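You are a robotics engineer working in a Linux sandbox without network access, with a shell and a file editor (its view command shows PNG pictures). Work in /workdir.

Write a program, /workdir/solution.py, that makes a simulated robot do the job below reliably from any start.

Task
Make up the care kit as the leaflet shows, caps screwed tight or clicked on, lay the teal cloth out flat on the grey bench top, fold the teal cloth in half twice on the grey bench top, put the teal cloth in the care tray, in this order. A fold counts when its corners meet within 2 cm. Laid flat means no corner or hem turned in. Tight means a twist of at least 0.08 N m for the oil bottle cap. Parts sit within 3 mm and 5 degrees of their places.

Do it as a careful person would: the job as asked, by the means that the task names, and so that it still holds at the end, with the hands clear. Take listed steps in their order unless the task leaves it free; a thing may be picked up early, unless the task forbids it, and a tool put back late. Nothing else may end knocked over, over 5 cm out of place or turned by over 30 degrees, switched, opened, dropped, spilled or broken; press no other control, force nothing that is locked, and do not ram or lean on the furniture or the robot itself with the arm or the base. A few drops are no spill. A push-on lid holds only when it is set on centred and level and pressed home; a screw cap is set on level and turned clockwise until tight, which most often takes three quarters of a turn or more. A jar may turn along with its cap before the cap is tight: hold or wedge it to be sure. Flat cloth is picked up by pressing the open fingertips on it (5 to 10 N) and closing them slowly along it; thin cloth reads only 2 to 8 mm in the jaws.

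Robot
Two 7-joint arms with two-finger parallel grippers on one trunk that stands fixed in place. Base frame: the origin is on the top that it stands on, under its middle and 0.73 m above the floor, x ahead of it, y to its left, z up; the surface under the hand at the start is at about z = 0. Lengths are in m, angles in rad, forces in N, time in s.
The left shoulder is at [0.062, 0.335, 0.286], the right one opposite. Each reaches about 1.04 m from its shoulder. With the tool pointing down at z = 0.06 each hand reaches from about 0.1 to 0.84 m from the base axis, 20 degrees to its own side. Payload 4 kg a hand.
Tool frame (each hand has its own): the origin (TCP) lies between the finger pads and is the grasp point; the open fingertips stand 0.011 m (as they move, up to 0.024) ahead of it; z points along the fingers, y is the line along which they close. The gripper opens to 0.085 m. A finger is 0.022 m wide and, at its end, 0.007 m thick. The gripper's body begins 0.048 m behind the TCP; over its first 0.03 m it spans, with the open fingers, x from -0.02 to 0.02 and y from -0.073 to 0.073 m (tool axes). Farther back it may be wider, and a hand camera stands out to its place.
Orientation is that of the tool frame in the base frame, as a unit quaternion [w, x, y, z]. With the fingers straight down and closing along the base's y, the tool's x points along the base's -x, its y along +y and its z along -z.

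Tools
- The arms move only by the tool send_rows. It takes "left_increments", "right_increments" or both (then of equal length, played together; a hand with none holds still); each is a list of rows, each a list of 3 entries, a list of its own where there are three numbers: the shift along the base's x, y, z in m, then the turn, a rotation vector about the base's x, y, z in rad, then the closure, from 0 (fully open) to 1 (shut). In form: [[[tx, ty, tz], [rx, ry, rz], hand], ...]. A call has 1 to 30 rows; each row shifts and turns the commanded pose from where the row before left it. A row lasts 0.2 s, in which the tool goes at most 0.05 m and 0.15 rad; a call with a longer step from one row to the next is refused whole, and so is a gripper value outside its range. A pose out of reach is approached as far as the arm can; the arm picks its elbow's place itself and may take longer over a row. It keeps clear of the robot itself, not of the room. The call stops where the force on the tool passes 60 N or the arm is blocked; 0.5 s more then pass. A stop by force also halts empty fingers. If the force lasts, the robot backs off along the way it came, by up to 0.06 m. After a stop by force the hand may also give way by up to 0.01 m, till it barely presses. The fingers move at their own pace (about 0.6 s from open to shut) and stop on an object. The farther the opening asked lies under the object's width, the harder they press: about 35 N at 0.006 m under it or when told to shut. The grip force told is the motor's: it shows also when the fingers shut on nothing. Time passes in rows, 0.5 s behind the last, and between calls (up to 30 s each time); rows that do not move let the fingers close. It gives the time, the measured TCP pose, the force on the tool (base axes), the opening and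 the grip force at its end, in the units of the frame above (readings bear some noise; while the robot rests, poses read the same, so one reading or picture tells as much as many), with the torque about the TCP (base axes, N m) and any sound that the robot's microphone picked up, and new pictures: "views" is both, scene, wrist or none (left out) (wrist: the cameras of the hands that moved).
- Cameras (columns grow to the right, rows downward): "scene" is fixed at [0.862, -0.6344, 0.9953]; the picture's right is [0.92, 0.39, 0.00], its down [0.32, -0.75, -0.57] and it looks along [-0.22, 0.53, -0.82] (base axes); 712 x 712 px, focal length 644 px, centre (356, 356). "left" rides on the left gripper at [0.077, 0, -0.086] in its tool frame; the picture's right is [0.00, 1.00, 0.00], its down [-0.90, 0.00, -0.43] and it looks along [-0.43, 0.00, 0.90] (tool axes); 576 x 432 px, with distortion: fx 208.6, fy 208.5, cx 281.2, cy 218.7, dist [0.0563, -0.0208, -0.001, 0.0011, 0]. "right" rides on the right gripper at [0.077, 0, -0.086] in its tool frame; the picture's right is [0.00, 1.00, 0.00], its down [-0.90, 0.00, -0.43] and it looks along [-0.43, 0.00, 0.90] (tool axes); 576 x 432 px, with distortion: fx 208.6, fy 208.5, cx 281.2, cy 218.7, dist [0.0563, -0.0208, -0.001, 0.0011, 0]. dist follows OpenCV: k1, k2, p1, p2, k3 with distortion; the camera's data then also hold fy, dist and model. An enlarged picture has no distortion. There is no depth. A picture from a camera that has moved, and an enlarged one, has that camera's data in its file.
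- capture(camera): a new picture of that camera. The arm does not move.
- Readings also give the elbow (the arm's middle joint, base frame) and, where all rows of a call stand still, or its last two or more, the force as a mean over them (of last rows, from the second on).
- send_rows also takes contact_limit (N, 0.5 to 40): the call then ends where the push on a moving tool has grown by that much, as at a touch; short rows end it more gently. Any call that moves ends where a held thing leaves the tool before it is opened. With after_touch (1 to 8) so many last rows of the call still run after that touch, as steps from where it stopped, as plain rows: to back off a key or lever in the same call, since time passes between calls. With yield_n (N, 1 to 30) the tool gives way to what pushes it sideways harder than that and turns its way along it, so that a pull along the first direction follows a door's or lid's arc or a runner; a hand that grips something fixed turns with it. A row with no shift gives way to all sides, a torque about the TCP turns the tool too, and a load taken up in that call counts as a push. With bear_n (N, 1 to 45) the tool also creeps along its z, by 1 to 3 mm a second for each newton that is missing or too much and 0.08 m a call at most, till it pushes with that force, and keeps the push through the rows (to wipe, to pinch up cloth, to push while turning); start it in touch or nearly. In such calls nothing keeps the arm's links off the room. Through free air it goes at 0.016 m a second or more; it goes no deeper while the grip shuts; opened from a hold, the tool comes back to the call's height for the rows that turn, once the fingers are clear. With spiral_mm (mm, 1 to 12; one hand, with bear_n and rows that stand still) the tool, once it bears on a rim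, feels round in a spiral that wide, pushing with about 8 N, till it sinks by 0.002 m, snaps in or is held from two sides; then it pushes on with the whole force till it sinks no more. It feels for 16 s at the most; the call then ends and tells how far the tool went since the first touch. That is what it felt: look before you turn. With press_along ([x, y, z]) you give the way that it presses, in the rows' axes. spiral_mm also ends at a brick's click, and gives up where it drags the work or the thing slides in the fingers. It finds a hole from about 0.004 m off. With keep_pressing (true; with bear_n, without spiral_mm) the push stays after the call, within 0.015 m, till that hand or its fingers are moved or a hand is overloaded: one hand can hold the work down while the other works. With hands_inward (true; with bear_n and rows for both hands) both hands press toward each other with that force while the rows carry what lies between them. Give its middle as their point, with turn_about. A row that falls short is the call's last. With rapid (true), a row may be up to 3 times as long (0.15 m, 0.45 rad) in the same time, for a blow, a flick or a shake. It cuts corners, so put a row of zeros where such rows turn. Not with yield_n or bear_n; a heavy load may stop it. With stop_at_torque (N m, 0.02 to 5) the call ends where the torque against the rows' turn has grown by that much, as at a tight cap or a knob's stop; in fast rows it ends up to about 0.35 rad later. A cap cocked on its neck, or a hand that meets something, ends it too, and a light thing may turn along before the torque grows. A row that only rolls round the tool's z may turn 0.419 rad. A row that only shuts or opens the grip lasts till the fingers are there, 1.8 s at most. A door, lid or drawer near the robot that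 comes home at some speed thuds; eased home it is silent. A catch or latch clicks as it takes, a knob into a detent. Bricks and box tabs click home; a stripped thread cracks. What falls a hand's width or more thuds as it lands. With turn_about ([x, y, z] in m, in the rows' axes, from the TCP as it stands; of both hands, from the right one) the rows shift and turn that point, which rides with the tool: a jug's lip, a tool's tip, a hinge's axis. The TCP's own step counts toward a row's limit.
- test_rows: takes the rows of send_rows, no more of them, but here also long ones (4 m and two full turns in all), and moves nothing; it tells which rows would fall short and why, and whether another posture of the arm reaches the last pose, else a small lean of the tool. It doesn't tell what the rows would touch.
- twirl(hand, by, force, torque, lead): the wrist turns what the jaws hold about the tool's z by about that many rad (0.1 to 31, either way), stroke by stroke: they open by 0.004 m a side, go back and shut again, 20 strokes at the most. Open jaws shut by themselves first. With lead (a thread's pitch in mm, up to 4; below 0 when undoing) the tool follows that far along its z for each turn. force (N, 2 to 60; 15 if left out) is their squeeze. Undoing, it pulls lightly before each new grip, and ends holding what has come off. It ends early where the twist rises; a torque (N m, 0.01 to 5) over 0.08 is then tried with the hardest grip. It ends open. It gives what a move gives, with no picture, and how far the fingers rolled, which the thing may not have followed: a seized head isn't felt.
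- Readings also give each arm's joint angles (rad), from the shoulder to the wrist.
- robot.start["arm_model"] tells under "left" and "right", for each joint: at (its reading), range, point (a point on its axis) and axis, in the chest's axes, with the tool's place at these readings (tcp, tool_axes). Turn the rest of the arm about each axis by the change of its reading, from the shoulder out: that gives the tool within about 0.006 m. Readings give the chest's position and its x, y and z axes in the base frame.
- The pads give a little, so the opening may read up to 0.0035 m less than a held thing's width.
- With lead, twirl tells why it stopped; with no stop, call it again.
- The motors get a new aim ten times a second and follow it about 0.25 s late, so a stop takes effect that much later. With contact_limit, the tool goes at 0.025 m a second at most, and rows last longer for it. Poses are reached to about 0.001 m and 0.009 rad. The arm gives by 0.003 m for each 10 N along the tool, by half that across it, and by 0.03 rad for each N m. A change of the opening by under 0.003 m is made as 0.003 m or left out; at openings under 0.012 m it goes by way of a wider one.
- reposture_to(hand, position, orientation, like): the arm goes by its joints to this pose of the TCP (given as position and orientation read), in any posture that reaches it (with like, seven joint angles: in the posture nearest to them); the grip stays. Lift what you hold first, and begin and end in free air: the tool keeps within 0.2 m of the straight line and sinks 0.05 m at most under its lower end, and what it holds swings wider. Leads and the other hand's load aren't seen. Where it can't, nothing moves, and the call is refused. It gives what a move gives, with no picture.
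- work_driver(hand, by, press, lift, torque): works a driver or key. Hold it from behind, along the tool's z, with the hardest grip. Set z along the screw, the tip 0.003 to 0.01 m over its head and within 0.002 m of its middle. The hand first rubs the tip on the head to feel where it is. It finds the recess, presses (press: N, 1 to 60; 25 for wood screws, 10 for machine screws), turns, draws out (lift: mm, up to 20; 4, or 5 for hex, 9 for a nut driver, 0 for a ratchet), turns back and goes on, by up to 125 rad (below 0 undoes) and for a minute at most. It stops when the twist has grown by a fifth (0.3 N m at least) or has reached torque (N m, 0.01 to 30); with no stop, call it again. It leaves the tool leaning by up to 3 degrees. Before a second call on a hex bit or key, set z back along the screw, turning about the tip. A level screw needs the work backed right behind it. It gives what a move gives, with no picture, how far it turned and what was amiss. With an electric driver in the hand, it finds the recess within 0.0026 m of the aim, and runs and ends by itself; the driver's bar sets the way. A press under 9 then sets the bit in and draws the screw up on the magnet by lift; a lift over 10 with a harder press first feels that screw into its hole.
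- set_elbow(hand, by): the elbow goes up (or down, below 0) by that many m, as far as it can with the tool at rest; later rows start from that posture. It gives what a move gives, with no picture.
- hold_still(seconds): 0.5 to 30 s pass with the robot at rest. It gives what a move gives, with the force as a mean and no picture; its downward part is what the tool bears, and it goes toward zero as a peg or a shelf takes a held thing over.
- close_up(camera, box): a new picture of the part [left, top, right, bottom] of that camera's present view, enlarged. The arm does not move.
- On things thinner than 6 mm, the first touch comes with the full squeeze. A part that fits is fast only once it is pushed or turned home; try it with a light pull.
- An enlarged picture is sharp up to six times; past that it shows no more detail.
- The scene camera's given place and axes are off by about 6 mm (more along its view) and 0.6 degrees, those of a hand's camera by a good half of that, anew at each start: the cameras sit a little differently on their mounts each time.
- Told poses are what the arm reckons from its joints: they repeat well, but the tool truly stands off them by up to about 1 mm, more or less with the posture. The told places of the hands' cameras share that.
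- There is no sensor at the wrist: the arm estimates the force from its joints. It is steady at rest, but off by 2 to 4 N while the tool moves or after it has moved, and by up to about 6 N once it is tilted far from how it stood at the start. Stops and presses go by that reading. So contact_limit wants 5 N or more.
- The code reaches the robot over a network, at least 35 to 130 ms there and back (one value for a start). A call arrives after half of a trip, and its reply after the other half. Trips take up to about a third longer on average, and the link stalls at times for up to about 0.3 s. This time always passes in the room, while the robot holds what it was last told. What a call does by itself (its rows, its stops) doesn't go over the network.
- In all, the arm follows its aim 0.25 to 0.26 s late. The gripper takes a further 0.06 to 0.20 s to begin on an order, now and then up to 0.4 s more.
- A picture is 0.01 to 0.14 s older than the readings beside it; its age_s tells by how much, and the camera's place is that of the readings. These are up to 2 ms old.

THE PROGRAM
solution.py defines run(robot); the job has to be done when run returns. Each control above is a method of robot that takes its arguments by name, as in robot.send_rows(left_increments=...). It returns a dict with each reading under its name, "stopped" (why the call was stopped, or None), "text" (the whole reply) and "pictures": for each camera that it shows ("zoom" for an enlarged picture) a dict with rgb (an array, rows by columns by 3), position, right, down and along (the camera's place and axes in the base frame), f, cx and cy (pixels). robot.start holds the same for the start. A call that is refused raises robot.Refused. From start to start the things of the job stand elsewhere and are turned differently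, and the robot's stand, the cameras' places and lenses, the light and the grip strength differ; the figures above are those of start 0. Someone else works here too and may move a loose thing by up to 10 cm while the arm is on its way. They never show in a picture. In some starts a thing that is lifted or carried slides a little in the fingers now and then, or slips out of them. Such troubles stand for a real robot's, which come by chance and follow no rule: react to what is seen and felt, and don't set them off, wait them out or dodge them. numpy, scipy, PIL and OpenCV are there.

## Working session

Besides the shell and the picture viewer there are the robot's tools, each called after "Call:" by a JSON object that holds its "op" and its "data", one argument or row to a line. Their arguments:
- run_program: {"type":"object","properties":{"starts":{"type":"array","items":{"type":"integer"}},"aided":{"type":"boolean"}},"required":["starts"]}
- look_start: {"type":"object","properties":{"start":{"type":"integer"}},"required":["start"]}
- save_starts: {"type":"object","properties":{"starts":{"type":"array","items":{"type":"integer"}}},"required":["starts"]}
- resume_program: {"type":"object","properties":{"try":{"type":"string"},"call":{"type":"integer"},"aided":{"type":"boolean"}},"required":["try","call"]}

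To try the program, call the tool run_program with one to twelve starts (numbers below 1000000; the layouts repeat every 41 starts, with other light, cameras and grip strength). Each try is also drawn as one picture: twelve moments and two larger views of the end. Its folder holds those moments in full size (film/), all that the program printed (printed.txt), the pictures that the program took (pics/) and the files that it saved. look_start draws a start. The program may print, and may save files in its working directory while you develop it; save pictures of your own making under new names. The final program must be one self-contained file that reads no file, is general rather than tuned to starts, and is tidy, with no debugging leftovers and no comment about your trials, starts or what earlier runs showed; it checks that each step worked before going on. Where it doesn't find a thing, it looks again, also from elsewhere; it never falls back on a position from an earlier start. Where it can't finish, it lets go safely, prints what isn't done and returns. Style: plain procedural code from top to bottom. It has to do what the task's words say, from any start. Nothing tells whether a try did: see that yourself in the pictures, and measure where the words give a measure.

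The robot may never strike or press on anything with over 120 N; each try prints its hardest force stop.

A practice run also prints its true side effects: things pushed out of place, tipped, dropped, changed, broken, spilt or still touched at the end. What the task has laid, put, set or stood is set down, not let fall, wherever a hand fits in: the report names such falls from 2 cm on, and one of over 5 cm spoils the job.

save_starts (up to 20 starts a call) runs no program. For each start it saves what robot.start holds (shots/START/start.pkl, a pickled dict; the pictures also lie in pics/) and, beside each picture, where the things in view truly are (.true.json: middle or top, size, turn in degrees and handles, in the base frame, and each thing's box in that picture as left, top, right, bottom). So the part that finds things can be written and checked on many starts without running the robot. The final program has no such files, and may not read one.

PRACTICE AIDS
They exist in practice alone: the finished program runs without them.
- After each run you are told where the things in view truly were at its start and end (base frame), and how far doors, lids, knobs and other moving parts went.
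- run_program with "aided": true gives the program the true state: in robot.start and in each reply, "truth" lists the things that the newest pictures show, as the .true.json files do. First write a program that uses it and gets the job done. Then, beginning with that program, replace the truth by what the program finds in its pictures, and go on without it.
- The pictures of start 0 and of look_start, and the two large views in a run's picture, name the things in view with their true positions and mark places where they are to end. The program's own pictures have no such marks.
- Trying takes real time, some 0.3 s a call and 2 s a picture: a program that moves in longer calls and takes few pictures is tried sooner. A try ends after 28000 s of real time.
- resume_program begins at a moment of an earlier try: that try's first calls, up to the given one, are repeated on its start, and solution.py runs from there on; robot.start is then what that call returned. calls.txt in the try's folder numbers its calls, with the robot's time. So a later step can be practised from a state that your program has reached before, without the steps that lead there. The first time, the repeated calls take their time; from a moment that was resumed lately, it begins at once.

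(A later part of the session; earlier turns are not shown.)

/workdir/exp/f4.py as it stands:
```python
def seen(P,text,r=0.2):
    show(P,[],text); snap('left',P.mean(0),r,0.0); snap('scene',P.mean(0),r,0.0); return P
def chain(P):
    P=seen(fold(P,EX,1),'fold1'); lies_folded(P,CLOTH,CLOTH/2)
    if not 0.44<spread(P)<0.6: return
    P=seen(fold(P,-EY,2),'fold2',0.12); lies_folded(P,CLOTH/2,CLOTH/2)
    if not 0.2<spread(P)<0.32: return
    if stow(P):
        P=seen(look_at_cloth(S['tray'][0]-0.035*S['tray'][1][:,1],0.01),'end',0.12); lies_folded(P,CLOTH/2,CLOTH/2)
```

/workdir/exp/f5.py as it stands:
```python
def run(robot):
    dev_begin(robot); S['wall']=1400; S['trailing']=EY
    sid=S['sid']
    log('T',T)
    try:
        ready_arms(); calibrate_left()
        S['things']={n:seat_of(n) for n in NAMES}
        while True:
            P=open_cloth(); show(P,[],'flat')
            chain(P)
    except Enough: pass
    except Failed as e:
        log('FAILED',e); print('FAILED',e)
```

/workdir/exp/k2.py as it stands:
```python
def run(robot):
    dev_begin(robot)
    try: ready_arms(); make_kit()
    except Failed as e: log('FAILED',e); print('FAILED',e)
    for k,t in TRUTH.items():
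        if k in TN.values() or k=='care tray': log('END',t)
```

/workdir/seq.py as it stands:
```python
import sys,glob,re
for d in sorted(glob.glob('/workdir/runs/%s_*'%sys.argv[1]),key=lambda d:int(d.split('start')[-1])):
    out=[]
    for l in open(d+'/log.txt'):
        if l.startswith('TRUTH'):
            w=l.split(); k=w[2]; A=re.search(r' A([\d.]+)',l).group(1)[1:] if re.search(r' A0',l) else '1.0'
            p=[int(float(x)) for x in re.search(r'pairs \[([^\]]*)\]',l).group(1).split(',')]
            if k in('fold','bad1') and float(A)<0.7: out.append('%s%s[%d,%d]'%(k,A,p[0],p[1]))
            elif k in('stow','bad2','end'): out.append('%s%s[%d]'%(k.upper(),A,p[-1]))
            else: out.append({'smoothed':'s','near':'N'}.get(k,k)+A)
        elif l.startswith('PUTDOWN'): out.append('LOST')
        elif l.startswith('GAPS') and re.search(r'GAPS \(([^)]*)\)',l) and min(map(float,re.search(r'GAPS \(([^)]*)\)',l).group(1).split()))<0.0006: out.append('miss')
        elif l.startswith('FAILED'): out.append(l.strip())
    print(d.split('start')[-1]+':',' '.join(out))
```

```bash
cd /workdir; [ -d tmp/src_037 ] || cp -r src tmp/src_037; python3 seq.py 037 | cut -c1-300; python3 lay3.py 037; python3 stg.py fold1 037
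```

```text
1: one.17 ends.29 ends.20 one.25 ends.21 hem.26 scr.36 scr.40 one.39 ends.35
8: one.18 ends.33 scr.39 N.92 brushed.93 scr.93 N.94 brushed.97 s.98 s.98 s.98 flat.98 slid1.95 slid1.94 fold1.49 slid2.49 slid2.49 fold2.25 slid4.25 slid4.25 END.25[10] one.25
10: ends.19 ends.24 ends.25 scr.35 N.94 brushed.95 centred.96 s.94 centred.97 s.97 s.99 s.99 s.99 flat.99 slid1.98 slid1.98 fold1.50 slid2.50 slid2.50 fold2.26 slid4.25 slid4.26 END.25[22] one.25
12: ends.18 hem.35 miss hem.36 miss scr.34 scr.50 N.93 brushed.93 centred.97 s.98 s.99 s.99 flat.99 slid1.98 slid1.97 fold1.50 slid2.50 slid2.50 fold2.26 slid4.25 END.23[19] one.24
14: ends.18 ends.24 hem.27 scr.67 N.92 s.94 s.96 s.98 flat.98 slid1.96 fold1.50 slid2.50 slid2.49 fold2.26 slid4.25 slid4.25 END.25[18] one.25
16: ends.19 scr.29 hem.57 scr.79 N.89 s.95 s.94 s.96 centred.96 flat.96 slid1.93 fold1.50 slid2.49 slid2.49 fold2.25 slid4.25 END.23[13] one.24
17: ends.20 scr.25 hem.58 N.95 brushed.95 s.97 s.97 s.97 s.98 flat.98 slid1.97 fold1.49 slid2.50 slid2.49 fold2.25 slid4.25 END.24[7] one.25 ends.22
18: ends.22 hem.31 scr.41 N.93 brushed.93 s.95 s.95 s.96 s.97 s.97 flat.97 slid1.94 slid1.93 fold1.50 slid2.50 slid2.50 fold2.25 slid4.25 ends.21 scr.27
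20: ends.17 ends.25 ends.23 one.28 ends.34 scr.38 scr.71 N.90 brushed.87 centred.94 scr.94 N.94 brushed.96 s.97 s.96 s.96 s.98 flat.98 slid1.97 fold1.49 slid2.49 slid2.49 fold2.25 slid4.26 END.30[186] one.31
21: ends.18 hem.29 miss hem.32 scr.41 scr.78 N.91 brushed.92 scr.92 N.95 s.98 s.99 flat.99 slid1.98 fold1.50 slid2.50 slid2.50 fold2.25 slid4.26 slid4.26 slid4.26 slid4.26 slid4.26 one.26
22: ends.17 scr.27 hem.58 N.93 s.96 s.97 s.97 s.97 flat.97 slid1.96 fold1.49 slid2.49 slid2.49 fold2.25 slid4.24 END.24[12] one.25 ends.23 miss ends.23
23: ends.19 hem.27 scr.60 N.93 s.96 s.97 s.98 s.99 flat.99 slid1.97 fold1.50 slid2.50 slid2.50 fold2.25 slid4.24 END.24[9] one.25 ends.31
037  8 e(2-1)( -8   1) e(3-4)(  3  -9) |f2 u( -3   2  -5) v(  3   2   7) 9 |cl u( -5   0  -5) v(  6   6   8) 12 |en u( -7  -2  -4) v(  8   7   1) 10
037 10 e(2-1)(-10  -1) e(3-4)( -3   5) |f2 u( -8  -5   1) v( -4  15  -5) 20 |cl u( -7  -4   7) v(  4  19   5) 25 |en u( -3   0   6) v(  0  16  -3) 22
037 12 e(2-1)(  2   0) e(3-4)(-10 -13) |f2 u(  2  -2   2) v( -2  -8   4) 16 |cl u(  2  -5   3) v(  2  -2   7) 17 |en u(  3  -5   7) v(  0 -10   1) 19
037 14 e(2-1)( -4  -1) e(3-4)(  1  -2) |f2 u( -4  -4  -6) v(  0   6   4) 10 |cl u(  0   0  -2) v(  4   9   8) 14 |en u( -4  -5  -7) v(  0   5   3) 17
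037 16 e(2-1)( -6   2) e(3-4)(  9   3) |f2 u( -6  -4 -15) v(  1   9   6) 16 |cl u( -6  -5 -12) v(  7  12  11) 18 |en u(  1   4  -4) v(  4   6   3) 12
037 17 e(2-1)( -6  -1) e(3-4)(  3  -1) |f2 u( -5   0  -6) v(  0   1   1) 7 |cl u( -5   0  -5) v(  1   4   3) 7 |en u( -1   0  -1) v(  0   3  -1) 7
037 18 e(2-1)( -6   8) e(3-4)(  3  -4) |f2 u( -6   0  -5) v(  6   2   5) 8
037 20 e(2-1)( -3   1) e(3-4)( -1  -5) |f2 u( -4  -2   1) v(  1  22  20) 22 |cl u( -1   7  11) v( -1  11   9) 46 |en u( 16  53  55) v( 97 178 175) 185
037 21 e(2-1)( -2   4) e(3-4)( -4 -12) |f2 u( -3  -4  -1) v(  0  13  11) 13
037 22 e(2-1)( -2   3) e(3-4)(  0  -4) |f2 u( -2  -2  -7) v(  3   5   7) 10 |cl u( -1   1  -1) v(  4   6   7) 11 |en u( -8  -6  -9) v(  2   5   3) 12
037 23 e(2-1)( -3   4) e(3-4)(  8  -6) |f2 u( -3  -1  -9) v(  2   5   8) 12 |cl u( -4  -3  -7) v(  4   8   9) 15 |en u( -6  -6  -4) v(  3   6   3) 9
fold2: d(2-1) u v, d(3-4) u v, top pair - bottom pair u v
 [ 0.5 -0.9  1.7  4.7 -1.4  5.9] [1.6 1.8 2.6 5.  2.4 5.8]
f2 slid4 8 u [-2.8 -0.6  0.7  2.7] [1.5 0.8 1.8 1.2] v [ 0.2  0.4  0.2 -0.7] [1.  0.6 0.6 0.8]
slid4 clamped 8 u [ 2.   0.1 -1.5 -0.6] [1.2 1.  1.5 1.9] v [-2.7  0.7  0.7  1.4] [0.5 0.8 1.5 1.3]
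clamped laid 8 u [ 0.8 -0.5 -0.4  0.1] [0.6 0.5 0.5 0.8] v [ 0.8  0.6 -0.7 -0.8] [0.7 0.5 0.7 0.4]
laid end 8 u [-0.9  0.5 -0.2  0.6] [3.2 1.4 1.9 1.9] v [ 1.9  0.2  0.4 -2.5] [1.4 1.4 2.1 1.3]
f2 end 8 u [-0.9 -0.4 -1.4  2.7] [2.9 1.6 2.1 1.9] v [ 0.2  1.9  0.6 -2.6] [1.  1.5 1.9 2. ]
037  8 seen( -1   0) bot( -9   3)( -9   3) top(  5 -11  17)( -1   4  16) e(  8   1) | seen( -1   2) bot(  2   0)(  2   1) top(  8  18  30)( -1  10  11) e( -3   9)
037 10 seen(  0   1) bot( -6   2)( -6   2) top(  4  -3  21)(  4   1   1) e( 10  -1) | seen( -3 -10) bot(  0   0)(  0  -1) top(  9   6  23)(  3  -6  -2) e(  3  -5)
037 12 seen( -1  -1) bot( -2   1)( -2   1) top(  8  -2  26)( -4   1   9) e( -2   0) | seen(  1  -5) bot(  0   0)(  0  -1) top( 14  19  21)( 10  12  10) e( 10  13)
037 14 seen( -1  -1) bot( -1   0)( -1   1) top(  4  -7  23)(  3   0   3) e(  4  -1) | seen( -1   0) bot(  0   0)(  0   0) top( 10  17  30)( -1   2   8) e( -1   2)
037 16 seen(  1  -1) bot( -7   0)( -6   0) top(  4  -3  23)(  0   2   3) e(  6   2) | seen( -3  -8) bot( -4   0)( -3   0) top( 11   8  29)(-12  -3  -1) e( -9  -3)
037 17 seen(  0  -1) bot( -6   2)( -6   2) top(  5  -4  26)(  0   1   3) e(  6  -1) | seen(  0   2) bot(  3   0)(  3   0) top(  5  20  30)(  0   1   7) e( -3   1)
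037 18 seen( -3   0) bot( -7   0)( -7   0) top(  8   1  25)( -1   8  -2) e(  6   8) | seen( -1  -2) bot(  0   1)(  0   0) top(  5  14  29)( -3   4   2) e( -3   4)
037 20 seen( -4  -1) bot(-12   1)(-11   1) top( -1  -3  20)( -8   2   0) e(  3   1) | seen( -5  -8) bot(  0   0)(  0   0) top( 11   8  22)(  1   5  -1) e(  1   5)
037 21 seen(  0   1) bot( -4   2)( -5   2) top(  2  -2  27)( -3   6   3) e(  2   4) | seen(  3   4) bot(  2   0)(  2  -1) top( 13  20  30)(  6  11  11) e(  4  12)
037 22 seen( -3   0) bot( -2   0)( -2   0) top(  2  -3  20)(  0   3  -2) e(  2   3) | seen( -1  -2) bot( -1  -1)(  0  -1) top(  4  17  26)(  0   3   0) e(  0   4)
037 23 seen(  1   0) bot( -4   2)( -4   2) top(  6   1  28)( -1   6   0) e(  3   4) | seen( -2   0) bot(  2   0)(  2   0) top(  9  15  28)( -6   6   3) e( -8   6)
```

```bash
cd /workdir && ls && wc -l src/*.py exp/f4.py exp/f5.py exp/k2.py && cat build.sh
```

```text
build.sh
clampstat.py
corn.py
cz.py
exp
fl.sh
flapstat.py
foldline.py
fs.py
hang.py
hs.py
kk.py
kl.sh
kv.py
lay.py
lay2.py
lay3.py
lg.sh
mkset.py
mm.py
mock.py
mockc.py
mockf.py
mockk.py
mv.py
pics
plans.py
runs
seq.py
sheet.py
shots
solution.py
src
start0
stg.py
tmp
tools.py
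vs.py
zc.py
   304 src/a_core.py
   121 src/b_sight.py
   305 src/b_things.py
   466 src/bb_kit.py
   519 src/c_cloth.py
   257 src/d_fold.py
    85 src/z_dev.py
     9 exp/f4.py
    13 exp/f5.py
     6 exp/k2.py
  2085 total
#!/bin/bash
cd /workdir; cat src/*.py "$@" > solution.py; python3 -c "import ast;ast.parse(open('solution.py').read())"; wc -l solution.py; date
```

```bash
cd /workdir && cat src/d_fold.py exp/f4.py exp/f5.py src/z_dev.py
```

```text
# ---------------------------------------------------------------- folding and stowing the cloth

T = dict(over={1: vec(0.016, 0.019), 2: vec(0.017, 0.022), 4: vec(0.019, 0.027)}, x=vec(0.0155, 0.0175), bite=vec(0.018, 0.022), slant=vec(0.62, 0.8),
         roll0=0.2, deep=vec(0.02, 0.028), gap=0.06)
SIDES = np.array([[1], [-1]])
ROLLS = vec(0, np.pi)


def corners_from(P, ahead):
    """The outline's near corners and its far ones, each left and right."""
    K = four_sides(P)[0]
    K = np.roll(K, 2 - np.argmax((K + np.roll(K, 1, 0)) @ ahead), 0)
    outs = [unit(unit(K[k] - K[k - 1]) + unit(K[k] - K[k - 3])) for k in range(4)]
    C = np.array([P[np.argmax(P @ out)] + 0.002 * out for out in outs])
    return C[[3, 0]], C[[2, 1]]


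def slide(far, goal, marks, gap):
    """Presses on the cloth and draws it till the side with these corners runs along y, with its middle at goal.

    marks: for each hand, how far behind that side and how far to the left it presses.
    """
    ahead = unit(np.cross(far[0] - far[1], EZ))
    turn, depth = -bearing(ahead), np.mean([back for back, _ in marks.values()])
    first, last = far.mean(0) - depth * ahead, goal - depth * EX
    arms = {h: rot(-EZ * turn) @ vec(depth - back, left, 0) for h, (back, left) in marks.items()}
    closing = arms.get("left", np.cross(EZ, ahead))
    yaws = {h: easy_yaw(h, first + arm, closing, turn, last + rot(EZ * turn) @ arm, 0.1 * EX) for h, arm in arms.items()}

    def poses(t):
        outs = {h: rot(EZ * t * turn) @ arm for h, arm in arms.items()}
        return {h: tips_at(h, first + t * (last - first) + out + 0.003 * EZ, yaws[h] + t * turn, gap,
                           making_way(h, unit(out), yaws[h] + t * turn)) for h, out in outs.items()}
    trace("SLIDE", np.degrees(turn), first, last, [(fits(poses(t)), len(marks) > 1 and arms_apart(poses(t)), lean_of(poses(t))) for t in (0, 0.5, 1)], np.degrees(list(yaws.values())))
    if not fits(poses(0)) or "left" not in marks and not done(go("left", vec(0.45, 0.4, 0.33))):
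        return False
    if done(move(*way_onto(poses(0)))):
        move({"rows": 3}, *[{**poses(t), "speed": 0.075} for t in (0.25, 0.5, 0.75, 1)], {"rows": 1}, bear_n=5)
    lift_off(marks)
    return True


def from_the_side(h, p, slant, roll, gap=0.0, way=EX):
    """The pose of a hand that comes in from its side at a slant, rolled about its axis, with its lower fingertip at p.

    It leans as far as the reach needs, and as it takes to keep the left arm above the leaflet.
    """
    out = SIDE_OF[h] * np.cross(EZ, way)
    z, up = -out * np.sin(slant) - EZ * np.cos(slant), EZ * np.sin(slant) - out * np.cos(slant)
    x = way * np.cos(roll) + up * np.sin(roll)
    for lean in np.arange(0, 0.5, 0.01):
        R = rot(lean * unit(np.cross(z, EX))) @ np.column_stack([x, np.cross(z, x), z])
        tcp = p + np.sign(R[2, 1]) * R[:, 1] * gap / 2 - reach_of_tips(gap) * R[:, 2]
        if arm_span(h, tcp, R) < min(0.697, 0.523 + 0.58 * (tcp - 0.31 * R[:, 2])[2] + (h == "right")):
            break
    return tcp, R, gap


def both(points, slant, rolls, gap=0.0, speed=0.12, way=EX):
    """A leg that brings the lower fingertips of the left and the right hand to these points."""
    each = zip(HANDS, points, slant * np.ones(2), rolls * np.ones(2))
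    return {"speed": speed, "direct": True, **{h: from_the_side(h, p, s, roll, gap, way) for h, p, s, roll in each}}


def points_of(h, legs):
    return np.array([leg[h][0] + hand_points(leg[h][2]) @ leg[h][1].T for leg in legs])


def folding(first, last, layers):
    """Legs that take the fingertips over in an arc, and legs that then let go and draw the fingers out.

    A lower arc would drag the cloth along; a higher one would roll the fold past the middle.
    """
    shares, rolls = (0.09, 0.25, 0.41, 0.52, 0.63, 0.79, 0.92, 0.985, 1), (0.6, 1.1, 1.4, 1.6, 1.8, 2.13, 2.5, 2.77, 2.85)
    heights = ((35, 79, 112, 119, 106, 75, 38, 11, 0), (40, 91, 119, 125, 119, 95, 53, 17, 0))[layers - 1]
    over = [both(first + t * (last - first) + height / 1000 * (EZ - 0.03 * EY * SIDES),
                 np.interp(t, (0, 0.25, 0.7, 1), (0.75, 1.05, 1.05, 0.65)), ROLLS + roll) for t, height, roll in zip(shares, heights, rolls)]
    out = [both(last + aside * EY * SIDES + z * EZ, 0.65, ROLLS + rolls[-1], 0.008 + 0.012 * layers, speed)
           for aside, z, speed in (*[(0, 0, 0.12)] * 3, (0.035, 0.003, 0.06), (0.035, 0.09, 0.2))]
    return over, out


def left_limit():
    """How far to the left the cloth may lie, for the left hand to have room beside the tray as it folds."""
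    def clearance(y):
        over, out = folding(*(vec(x, y - 0.02, 0.01) * np.ones((2, 1)) for x in (EDGE + 0.015, EDGE + 0.015 - CLOTH)), 2)
        return min(0.006, room(np.vstack(points_of("left", over + out)), ["bench"]))
    return max(min(0.06, free_middle()[1] + 0.16) - np.arange(0, 0.09, 0.01), key=clearance)


def over_the_edge(P, ahead, layers, lengths):
    """Slides the cloth till the side that faces ahead just overhangs the bench's front edge.

    Gives its near corners then and its far ones, or None if it won't go there.
    """
    limit, over = left_limit(), T["over"][layers]
    for _ in range(5):
        near, far = corners_from(P, ahead)
        seen = far[:, 0] - EDGE
        far = np.array([b + np.clip(length - norm(b - a), 0, 0.014) * unit(b - a) for a, b, length in zip(near, far, lengths)])
        excess, goal = far[:, 0] - EDGE - over, vec(EDGE + over.mean(), limit - norm(far[0] - far[1]) / 2, 0)
        trace("EDGE", goal, near, far, seen, excess)
        if ahead[0] > 0.9 and -0.04 < far[0, 1] - limit < 0.01:
            if -0.004 < excess.min() and excess.max() < 0.005:
                rim = P[abs(P[:, 0] - EDGE + 0.005) < 0.01, 1]
                return near, np.column_stack([far[:, 0], (rim.max(), rim.min()), (0, 0)])
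            goal[1] = far[:, 1].mean()
        back = 0.065 if excess.mean() < 0 else lengths.mean() - 0.065
        far -= np.outer(over - over.mean(), unit((far - near).sum(0)))
        if layers == 1:
            slid = slide(far, goal, dict(left=(back, 0.122), right=(back, -0.122)), 0.0)
        elif layers == 2 and abs(bearing((far - near).sum(0))) > 0.25:
            goal = vec(free_middle()[0] + CLOTH / 2, max(goal[1], -0.02), 0)
            slid = slide(far, goal, dict(right=(0.055, 0), left=(0.238, 0)), 0.06)
        else:
            slid = slide(far, goal, dict(right=(back, 0)), OPEN)
        if not slid:
            break
        P, ahead = look_at_cloth(goal - EX * lengths.mean() / 2), EX
        show(P, [], "slid%d" % layers)
    return None


def scooping(points, rolls):
    """Legs that set the hands down beside the corners, legs that scoop these up as the hands shut, and legs that back out."""
    def leg(aside, z, gap=T["gap"], speed=0.05):
        return both(points + (aside * SIDES.T).T * EY + np.outer(z * np.ones(2), EZ), T["slant"], rolls + T["roll0"], gap, speed)
    entry, deep = T["bite"] * (1 - np.sin(T["slant"])), -0.003 - T["deep"]
    beside = [both(points + vec(-0.06, 0, 0.18) + 0.1 * EY * SIDES, T["slant"], 1.25 * rolls + T["roll0"], T["gap"], 0.24),
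              leg(0.05, 0.04, speed=0.2), leg(0.05, deep, speed=0.09)]
    under = [leg(entry, deep, speed=0.06), leg(entry, -0.003 - T["bite"] * np.cos(T["slant"])), leg(0, 0, speed=0.04)]
    shut = [leg(0, 0, gap) for gap in (*np.linspace(T["gap"], 0.015, 6)[1:], 0)]
    return beside, under + shut, [leg(0.05, -0.004, 0.04), *beside[1::-1]]


def take_corners(far, rolls):
    """Takes the overhanging corners by their faces: a finger slips in under each and lifts it as the hand shuts.

    Gives the places of these fingertips, or None with both hands empty and clear.
    """
    points = np.column_stack([EDGE + T["x"], far[:, 1] - T["bite"] * SIDES[:, 0], (0.003, 0.003)])
    beside, scoop, out = scooping(points, rolls)
    trace("CLAMP", points, [arm_span(h, *beside[2][h][:2]) for h in HANDS])
    taken = done(move(*beside[:2]))
    if taken:
        raise_elbow()
        taken = done(move(beside[2], {}))
        trace("ELBOW", S["left"]["elbow"], S["left"]["force"], S["right"]["force"])
    for h in HANDS[::-1]:
        steps = [{h: leg[h], "speed": leg["speed"]} for leg in scoop]
        taken = taken and done(move(*steps, {"rows": 3})) and holds(h)
    trace("GAPS", [S[h]["gap"] for h in HANDS], [S[h]["force"] for h in HANDS])
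    trace("stage", "clamped", points.mean(0), np.ptp(points[:, 1]) / 2 + 0.06)
    if taken:
        return points
    move({**{h: (None, None, 0.04) for h in HANDS}, "rows": 3}, *out)
    return None


def at_the_corners(P, ahead, layers, rolls):
    """Brings the side that faces ahead over the edge and takes its corners; gives the near ones, these and the fingertips."""
    lengths = np.linalg.norm(np.subtract(*corners_from(P, ahead)), axis=1) - 0.002
    for _ in range(3):
        corners = over_the_edge(P, ahead, layers, lengths)
        if corners is None:
            break
        points = take_corners(corners[1], rolls)
        if points is not None:
            return *corners, points
        P, ahead = look_at_cloth(corners[1].mean(0) - EX * lengths.mean() / 2), EX
        show(P, [], "missed")
    return None


def carry(legs):
    """Plays legs with the cloth in both hands, and tells whether they still have it."""
    return done(move(*legs)) and all(map(holds, HANDS))


def near_corners(near):
    """The corners that still lie on the bench, as the left hand sees them in the middle of a fold; the scoop draws them along."""
    P = outline(snap("left", near.mean(0), np.ptp(near[:, 1]) / 2 + 0.05, 0.0), near.mean(0), 0.003)
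    if P is None:
        return near
    outs = (SIDES * EY - EX) / np.sqrt(2)
    seen = np.array([P[np.argmax(P @ out - (np.linalg.norm(P - p, axis=1) > 0.04))] + 0.002 * out for p, out in zip(near, outs)])
    trace("NEAR", seen, seen - near)
    return np.where(np.linalg.norm(seen - near, axis=1, keepdims=True) < 0.025, seen, near)


def fold(P, ahead, layers):
    """Folds the side that faces ahead over onto the opposite one, and gives the outline then."""
    taken = at_the_corners(P, ahead, layers, ROLLS)
    if taken:
        near, far, first = taken
        offset = (far - first) * (1, -1, 0) + ((0.008, 0.008, 0.013), (0.0045, 0.006, 0.015))[layers - 1] - 0.001 * EY * SIDES
        over, out = folding(first, near + offset, layers)
        trace("FOLD", first, near + offset, [room(np.vstack(points_of(h, over + out)), ["bench"]) for h in HANDS])
        if carry(over[:4] + [{"rows": 2}]):
            near = near_corners(near)
            trace("stage", "hang", (first + near).mean(0) / 2 + 0.05 * EZ, 0.2)
            over, out = folding(first, near + offset, layers)
            if carry(over[4:]):
                trace("stage", "laid", near.mean(0) + 0.05 * EX, 0.2)
        move(*out)
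        S["trailing"] = -EX
    return look_at_cloth()


def ways_in(reach, half):
    """Legs that lay the folded cloth, which hangs so far from the hands, into the tray's compartment; the easiest first."""
    (c, R), ways = S["tray"], []
    path = ((reach - 0.04, reach + 0.11, 1.45, 0.0), (reach + 0.006, reach + 0.035, 1.45, 0.0), (reach - 0.015, reach - 0.02, 1.2, 0.0),
            (0.045, 0.04, 0.8, 0.0), (0.012, 0.012, 0.45, 0.0), (0, 0, 0.3, 0.0), (0, 0, 0.3, 0.03))
    for way, *slants in itertools.product((R[:, 0], R[:, 1], -R[:, 0], -R[:, 1]), *[(0.65, 0.55, 0.42, 0.3)] * 2):
        if -2.1 < bearing(way) < 1.2:
            ends = c + R @ vec(0, -0.036, 0.02) + (reach - CLOTH / 4 - 0.004) * way + half * SIDES * np.cross(EZ, way)
            legs = [both(ends - back * way + z * EZ, np.maximum(slants, 0.55 * roll), roll, gap, 0.14, way) for back, z, roll, gap in path]
            hands = [points_of(h, legs[1:]) for h in HANDS]
            apart = np.linalg.norm(hands[0][2:, :, None] - hands[1][[2, 3, 4, 4], None], axis=3).min()
            spans = [arm_span(h, *legs[-1][h][:2]) for h in HANDS]
            skew = sum(abs(legs[-1][h][1][:, 2] @ way) for h in HANDS)
            cost = skew + 0.5 * abs(bearing(way)) - sum(slants) + 500 * max(0, 0.003 - room(np.vstack(hands).reshape(-1, 3))) + 200 * max(0, 0.012 - apart)
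            ways.append((cost + 50 * max(0, max(spans) - 0.69), legs, slants, bearing(way), room(np.vstack(hands).reshape(-1, 3)), apart, skew))
    ways = sorted(ways, key=lambda way: way[0])
    trace("WAYSIN", [w[:1] + w[2:] for w in ways[:2]])
    return [way[1] for way in ways]


def letting_go(h, pose):
    """Legs that open a hand and draw it back along its fingers."""
    p, R, _ = pose
    return [{h: pose, "direct": True}, {"rows": 3}, {h: (p - 0.04 * R[:, 2],), "speed": 0.06}, {h: (p - 0.12 * R[:, 2],)}]


def stow(P):
    """Lifts the folded cloth by two corners, one of them with all its loose ends, and lays it into the tray."""
    taken = at_the_corners(P, -EY, 4, 0)
    if not taken:
        return False
    near, _, first = taken
    lift = [both(first - back * EX + z * EZ, slant, roll)
            for back, z, slant, roll in ((0.02, 0.035, 0.7, 0.8), (0.08, 0.11, 0.8, 1.3), (0.11, 0.18, 0.8, 1.45), (0.13, 0.25, 0.8, 1.45))]
    options = ways_in((first - near)[:, 0].mean(), norm(first[0] - first[1]) / 2 - 0.002)
    legs = next((legs for legs in options[:6] if reachable(*lift[1::2], *legs[1:6:2])), options[0])
    if not carry(lift):
        move(*lift[::-1], both(first - 0.05 * EX + 0.01 * EZ, T["slant"], T["roll0"]), {h: (None, None, 0.03) for h in HANDS})
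        lift_off(HANDS)
        return False
    laid = carry(legs[:2] + [{"rows": 3}])
    trace("stage", "hang", S["tray"][0] + 0.07 * EZ, 0.18)
    laid = carry(legs[2:6]) and laid
    trace("stage", "laid", S["tray"][0], 0.16)
    move(*letting_go("left", legs[6]["left"]), *letting_go("right", legs[6]["right"]))
    return laid
def seen(P,text,r=0.2):
    show(P,[],text); snap('left',P.mean(0),r,0.0); snap('scene',P.mean(0),r,0.0); return P
def chain(P):
    P=seen(fold(P,EX,1),'fold1'); lies_folded(P,CLOTH,CLOTH/2)
    if not 0.44<spread(P)<0.6: return
    P=seen(fold(P,-EY,2),'fold2',0.12); lies_folded(P,CLOTH/2,CLOTH/2)
    if not 0.2<spread(P)<0.32: return
    if stow(P):
        P=seen(look_at_cloth(S['tray'][0]-0.035*S['tray'][1][:,1],0.01),'end',0.12); lies_folded(P,CLOTH/2,CLOTH/2)
def run(robot):
    dev_begin(robot); S['wall']=1400; S['trailing']=EY
    sid=S['sid']
    log('T',T)
    try:
        ready_arms(); calibrate_left()
        S['things']={n:seat_of(n) for n in NAMES}
        while True:
            P=open_cloth(); show(P,[],'flat')
            chain(P)
    except Enough: pass
    except Failed as e:
        log('FAILED',e); print('FAILED',e)

# ---- development helpers
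import time, pickle, os
from PIL import Image
T0=time.time(); CNT=[0]; TRUTH={}
def fmt(x):
    if isinstance(x,np.ndarray): return str(np.round(x,4).tolist())
    if isinstance(x,(float,np.floating)): return str(round(float(x),4))
    if isinstance(x,(list,tuple)): return '('+' '.join(fmt(y) for y in x)+')'
    if isinstance(x,dict): return '{'+' '.join(str(k)+':'+fmt(y) for k,y in x.items())+'}'
    return str(x)
def log(*a):
    with open('log.txt','a') as f: f.write(' '.join(fmt(x) for x in a)+'\n')
def keep_truth(reply):
    for t in reply.get('truth') or []:
        TRUTH[t['name']+(' top' if 'top' in t and t['name']=='care tray' else '')]=t
def trace(kind,*a):
    if kind=='move':
        reply,poses=a; off={h:miss(h)>0.014 for h in poses}
        keep_truth(reply); S['clock']=reply['clock']
        extra=reply['text'].split('chest axes')[1].split('\n',1)[1:]
        log('  mv t=%.1f w=%d'%(reply['clock'],time.time()-T0),*[(h[0],len(poses[h]),S[h]['p'],'e',np.round(1000*(S[h]['p']-S[h]['aim']),1),'gap',S[h]['gap'],S[h]['squeeze'],'F',S[h]['force'],'q7',S[h]['q'][6],'el',round(S[h]['elbow'][2],3),'OFF' if off[h] else '') for h in poses],*[e[:400].replace('\n',' ') for e in extra if not e.startswith('stops so far') or reply['stopped']])
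    elif kind=='snap':
        reply,v=a
        keep_truth(reply)
        CNT[0]+=1; v['id']=CNT[0]
        ok,buf=cv2.imencode('.png',v['rgb'][...,::-1]); open('v%03d.png'%CNT[0],'wb').write(buf.tobytes())
        pickle.dump(dict({k:x for k,x in v.items() if k!='rgb'},truth=dict(TRUTH)),open('v%03d.pkl'%CNT[0],'wb'))
        log('  snap',CNT[0],v['camera'])
    elif kind=='test':
        if 'every row' not in a[0]: log('  test',a[0][:330].replace('\n',' '))
    elif kind=='found':
        n=a[0]; t=TRUTH.get(TN[n])
        if n not in S['things']: log('NOTFOUND',*a)
        else:
            c,R=S['things'][n]
            log('found',n,a[1],middle_of(n,c,R),'tilt %.1f yaw %.0f'%(np.degrees(np.arccos(min(1,R[2,2]))),np.degrees(bearing(R[:,0]))),*(('err',np.round(1000*(middle_of(n,c,R)-t['centre']),1),t['tilt'],t['yaw']) if t else ()))
    elif kind=='survey':
        log('SURVEY t=%d'%(time.time()-T0),[(n,np.round(np.array(off_seat(n))*(1000,1000,57),1)) for n in S['placed'][-1:] if n in S['things']])
    elif kind=='stage':
        snap('scene',a[1],a[2]); C=np.array(TRUTH['teal cloth']['own_corners']) if 'teal cloth' in TRUTH else None
        if C is not None: log('STAGE',a[0],CNT[0],np.round(1000*C).astype(int).tolist(),np.round(1000*np.sort([norm(C[i]-C[j]) for i in range(4) for j in range(i)])).astype(int).tolist())
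    elif kind=='img':
        Image.fromarray(a[1]).save('d%03d_%s.png'%(CNT[0],a[0]))
    else: log(kind,*a)
IDS={(0.4754, 0.432, 0.3127): 0, (0.3919, 0.5143, 0.3505): 1, (0.4647, 0.5045, 0.2773): 2, (0.3949, 0.3744, 0.3131): 3, (0.4372, 0.4503, 0.3449): 4, (0.4168, 0.3496, 0.292): 5, (0.4627, 0.4927, 0.2627): 6, (0.4794, 0.5658, 0.2987): 7, (0.442, 0.4768, 0.2466): 8, (0.4069, 0.477, 0.3294): 9, (0.4994, 0.4907, 0.326): 10, (0.4241, 0.5352, 0.335): 11, (0.4317, 0.4536, 0.2793): 12, (0.516, 0.4579, 0.2992): 13, (0.4185, 0.4665, 0.3023): 14, (0.4406, 0.4909, 0.2819): 15, (0.4945, 0.5117, 0.2654): 16, (0.4664, 0.5258, 0.2838): 17, (0.2601, 0.7613, 0.2477): 18, (0.4245, 0.4613, 0.2662): 19, (0.4976, 0.4952, 0.251): 20, (0.4447, 0.4432, 0.2562): 21, (0.3929, 0.427, 0.3225): 22, (0.4583, 0.5027, 0.334): 23, (0.4159, 0.4688, 0.2643): 24, (0.4575, 0.5974, 0.2679): 25, (0.4112, 0.4731, 0.278): 26, (0.3949, 0.4362, 0.3239): 27, (0.4059, 0.4524, 0.288): 28, (0.3978, 0.3708, 0.3398): 29}
def start_id(): return IDS.get(tuple(S["robot"].start["left_position"]),-1)

def dev_begin(robot):
    if 'left_position' not in robot.start or 'right_position' not in robot.start: robot.start.update(robot.hold_still(seconds=0.5))
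    begin(robot); keep_truth(robot.start); S['sid']=start_id()
    if not all(c in (robot.start.get('pictures') or {}) for c in ('left','right','scene')):
        pics={}
        for c in ('left','right','scene'):
            r=note(robot.capture(camera=c)); pics[c]=r['pictures'][c]; keep_truth(r)
        S['first']=dict(note(robot.hold_still(seconds=0.5)),pictures=pics)
    for h in HANDS:
        if S[h]['gap']<0.012: S[h]['grip']=1.0
class Enough(Exception): pass
def show(P,marks=(),text=''):
    v=S['dbg']; centre=at(P.mean(0),0); centre=free_middle() if centre[1]<0.15 else centre; half=0.24
    img,_=plan_view(v,centre,half,0.003); img=np.clip(img*(130/max(np.median(img[img>0]),1)),0,255).astype(np.uint8)
    def px(k): q=((vec(*k[:2])-centre[:2]+half)*1000).astype(int); return int(q[1]),int(q[0])
    t=TRUTH.get('teal cloth'); text='%d %s A%.2f'%(S['sid'],text,spread(P))
    for q in P[::6]: cv2.circle(img,px(q),1,(255,255,255),-1)
    if t:
        for i,k in enumerate(t['own_corners']):
            cv2.circle(img,px(k),4,(255,0,0),2); cv2.putText(img,'%d'%i,(px(k)[0]+5,px(k)[1]),0,0.8,(255,255,0),2)
        C=np.array(t['own_corners']); d=np.sort([norm(C[i]-C[j]) for i in range(4) for j in range(i)])
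        log('TRUTH',text,t['lies_open'],t['top_z'],'pairs',np.round(1000*d),t['own_corners']); text+=' o%.2f'%(t['lies_open'])
    for m in marks: cv2.circle(img,px(m),9,(255,255,255),3)
    img=np.ascontiguousarray(img[20:460]); cv2.putText(img,text,(3,435),0,0.9,(255,255,255),2)
    S['shown']=S.get('shown',0)+1
    trace('img','%02d_plan'%S['shown'],img)
    if (S.get('clock',0)>S.get('until',1e9) or time.time()-T0>S.get('wall',1e9)) and text.split()[1] in ('ends','hem','scr','one'): raise Enough()
def drawn(v,name,c,R):
    img=v['rgb'].copy(); P,n=edges_of(name)(c,R,v)
    for u in project(v,c+P@R.T):
        if in_picture(v,u): img[int(round(u[1])),int(round(u[0]))]=(0,255,0)
    return img
TN={OIL:'worktop oil bottle',SOAP:'wood soap bottle',TIN:'beeswax tin',OIL_CAP:'oil bottle cap',SOAP_CAP:'soap bottle cap',LID:'beeswax tin lid'}

def run_no():
    import re
    m=re.findall(r'(\d\d\d)_',os.getcwd()); return int(m[-1]) if m else -1
```

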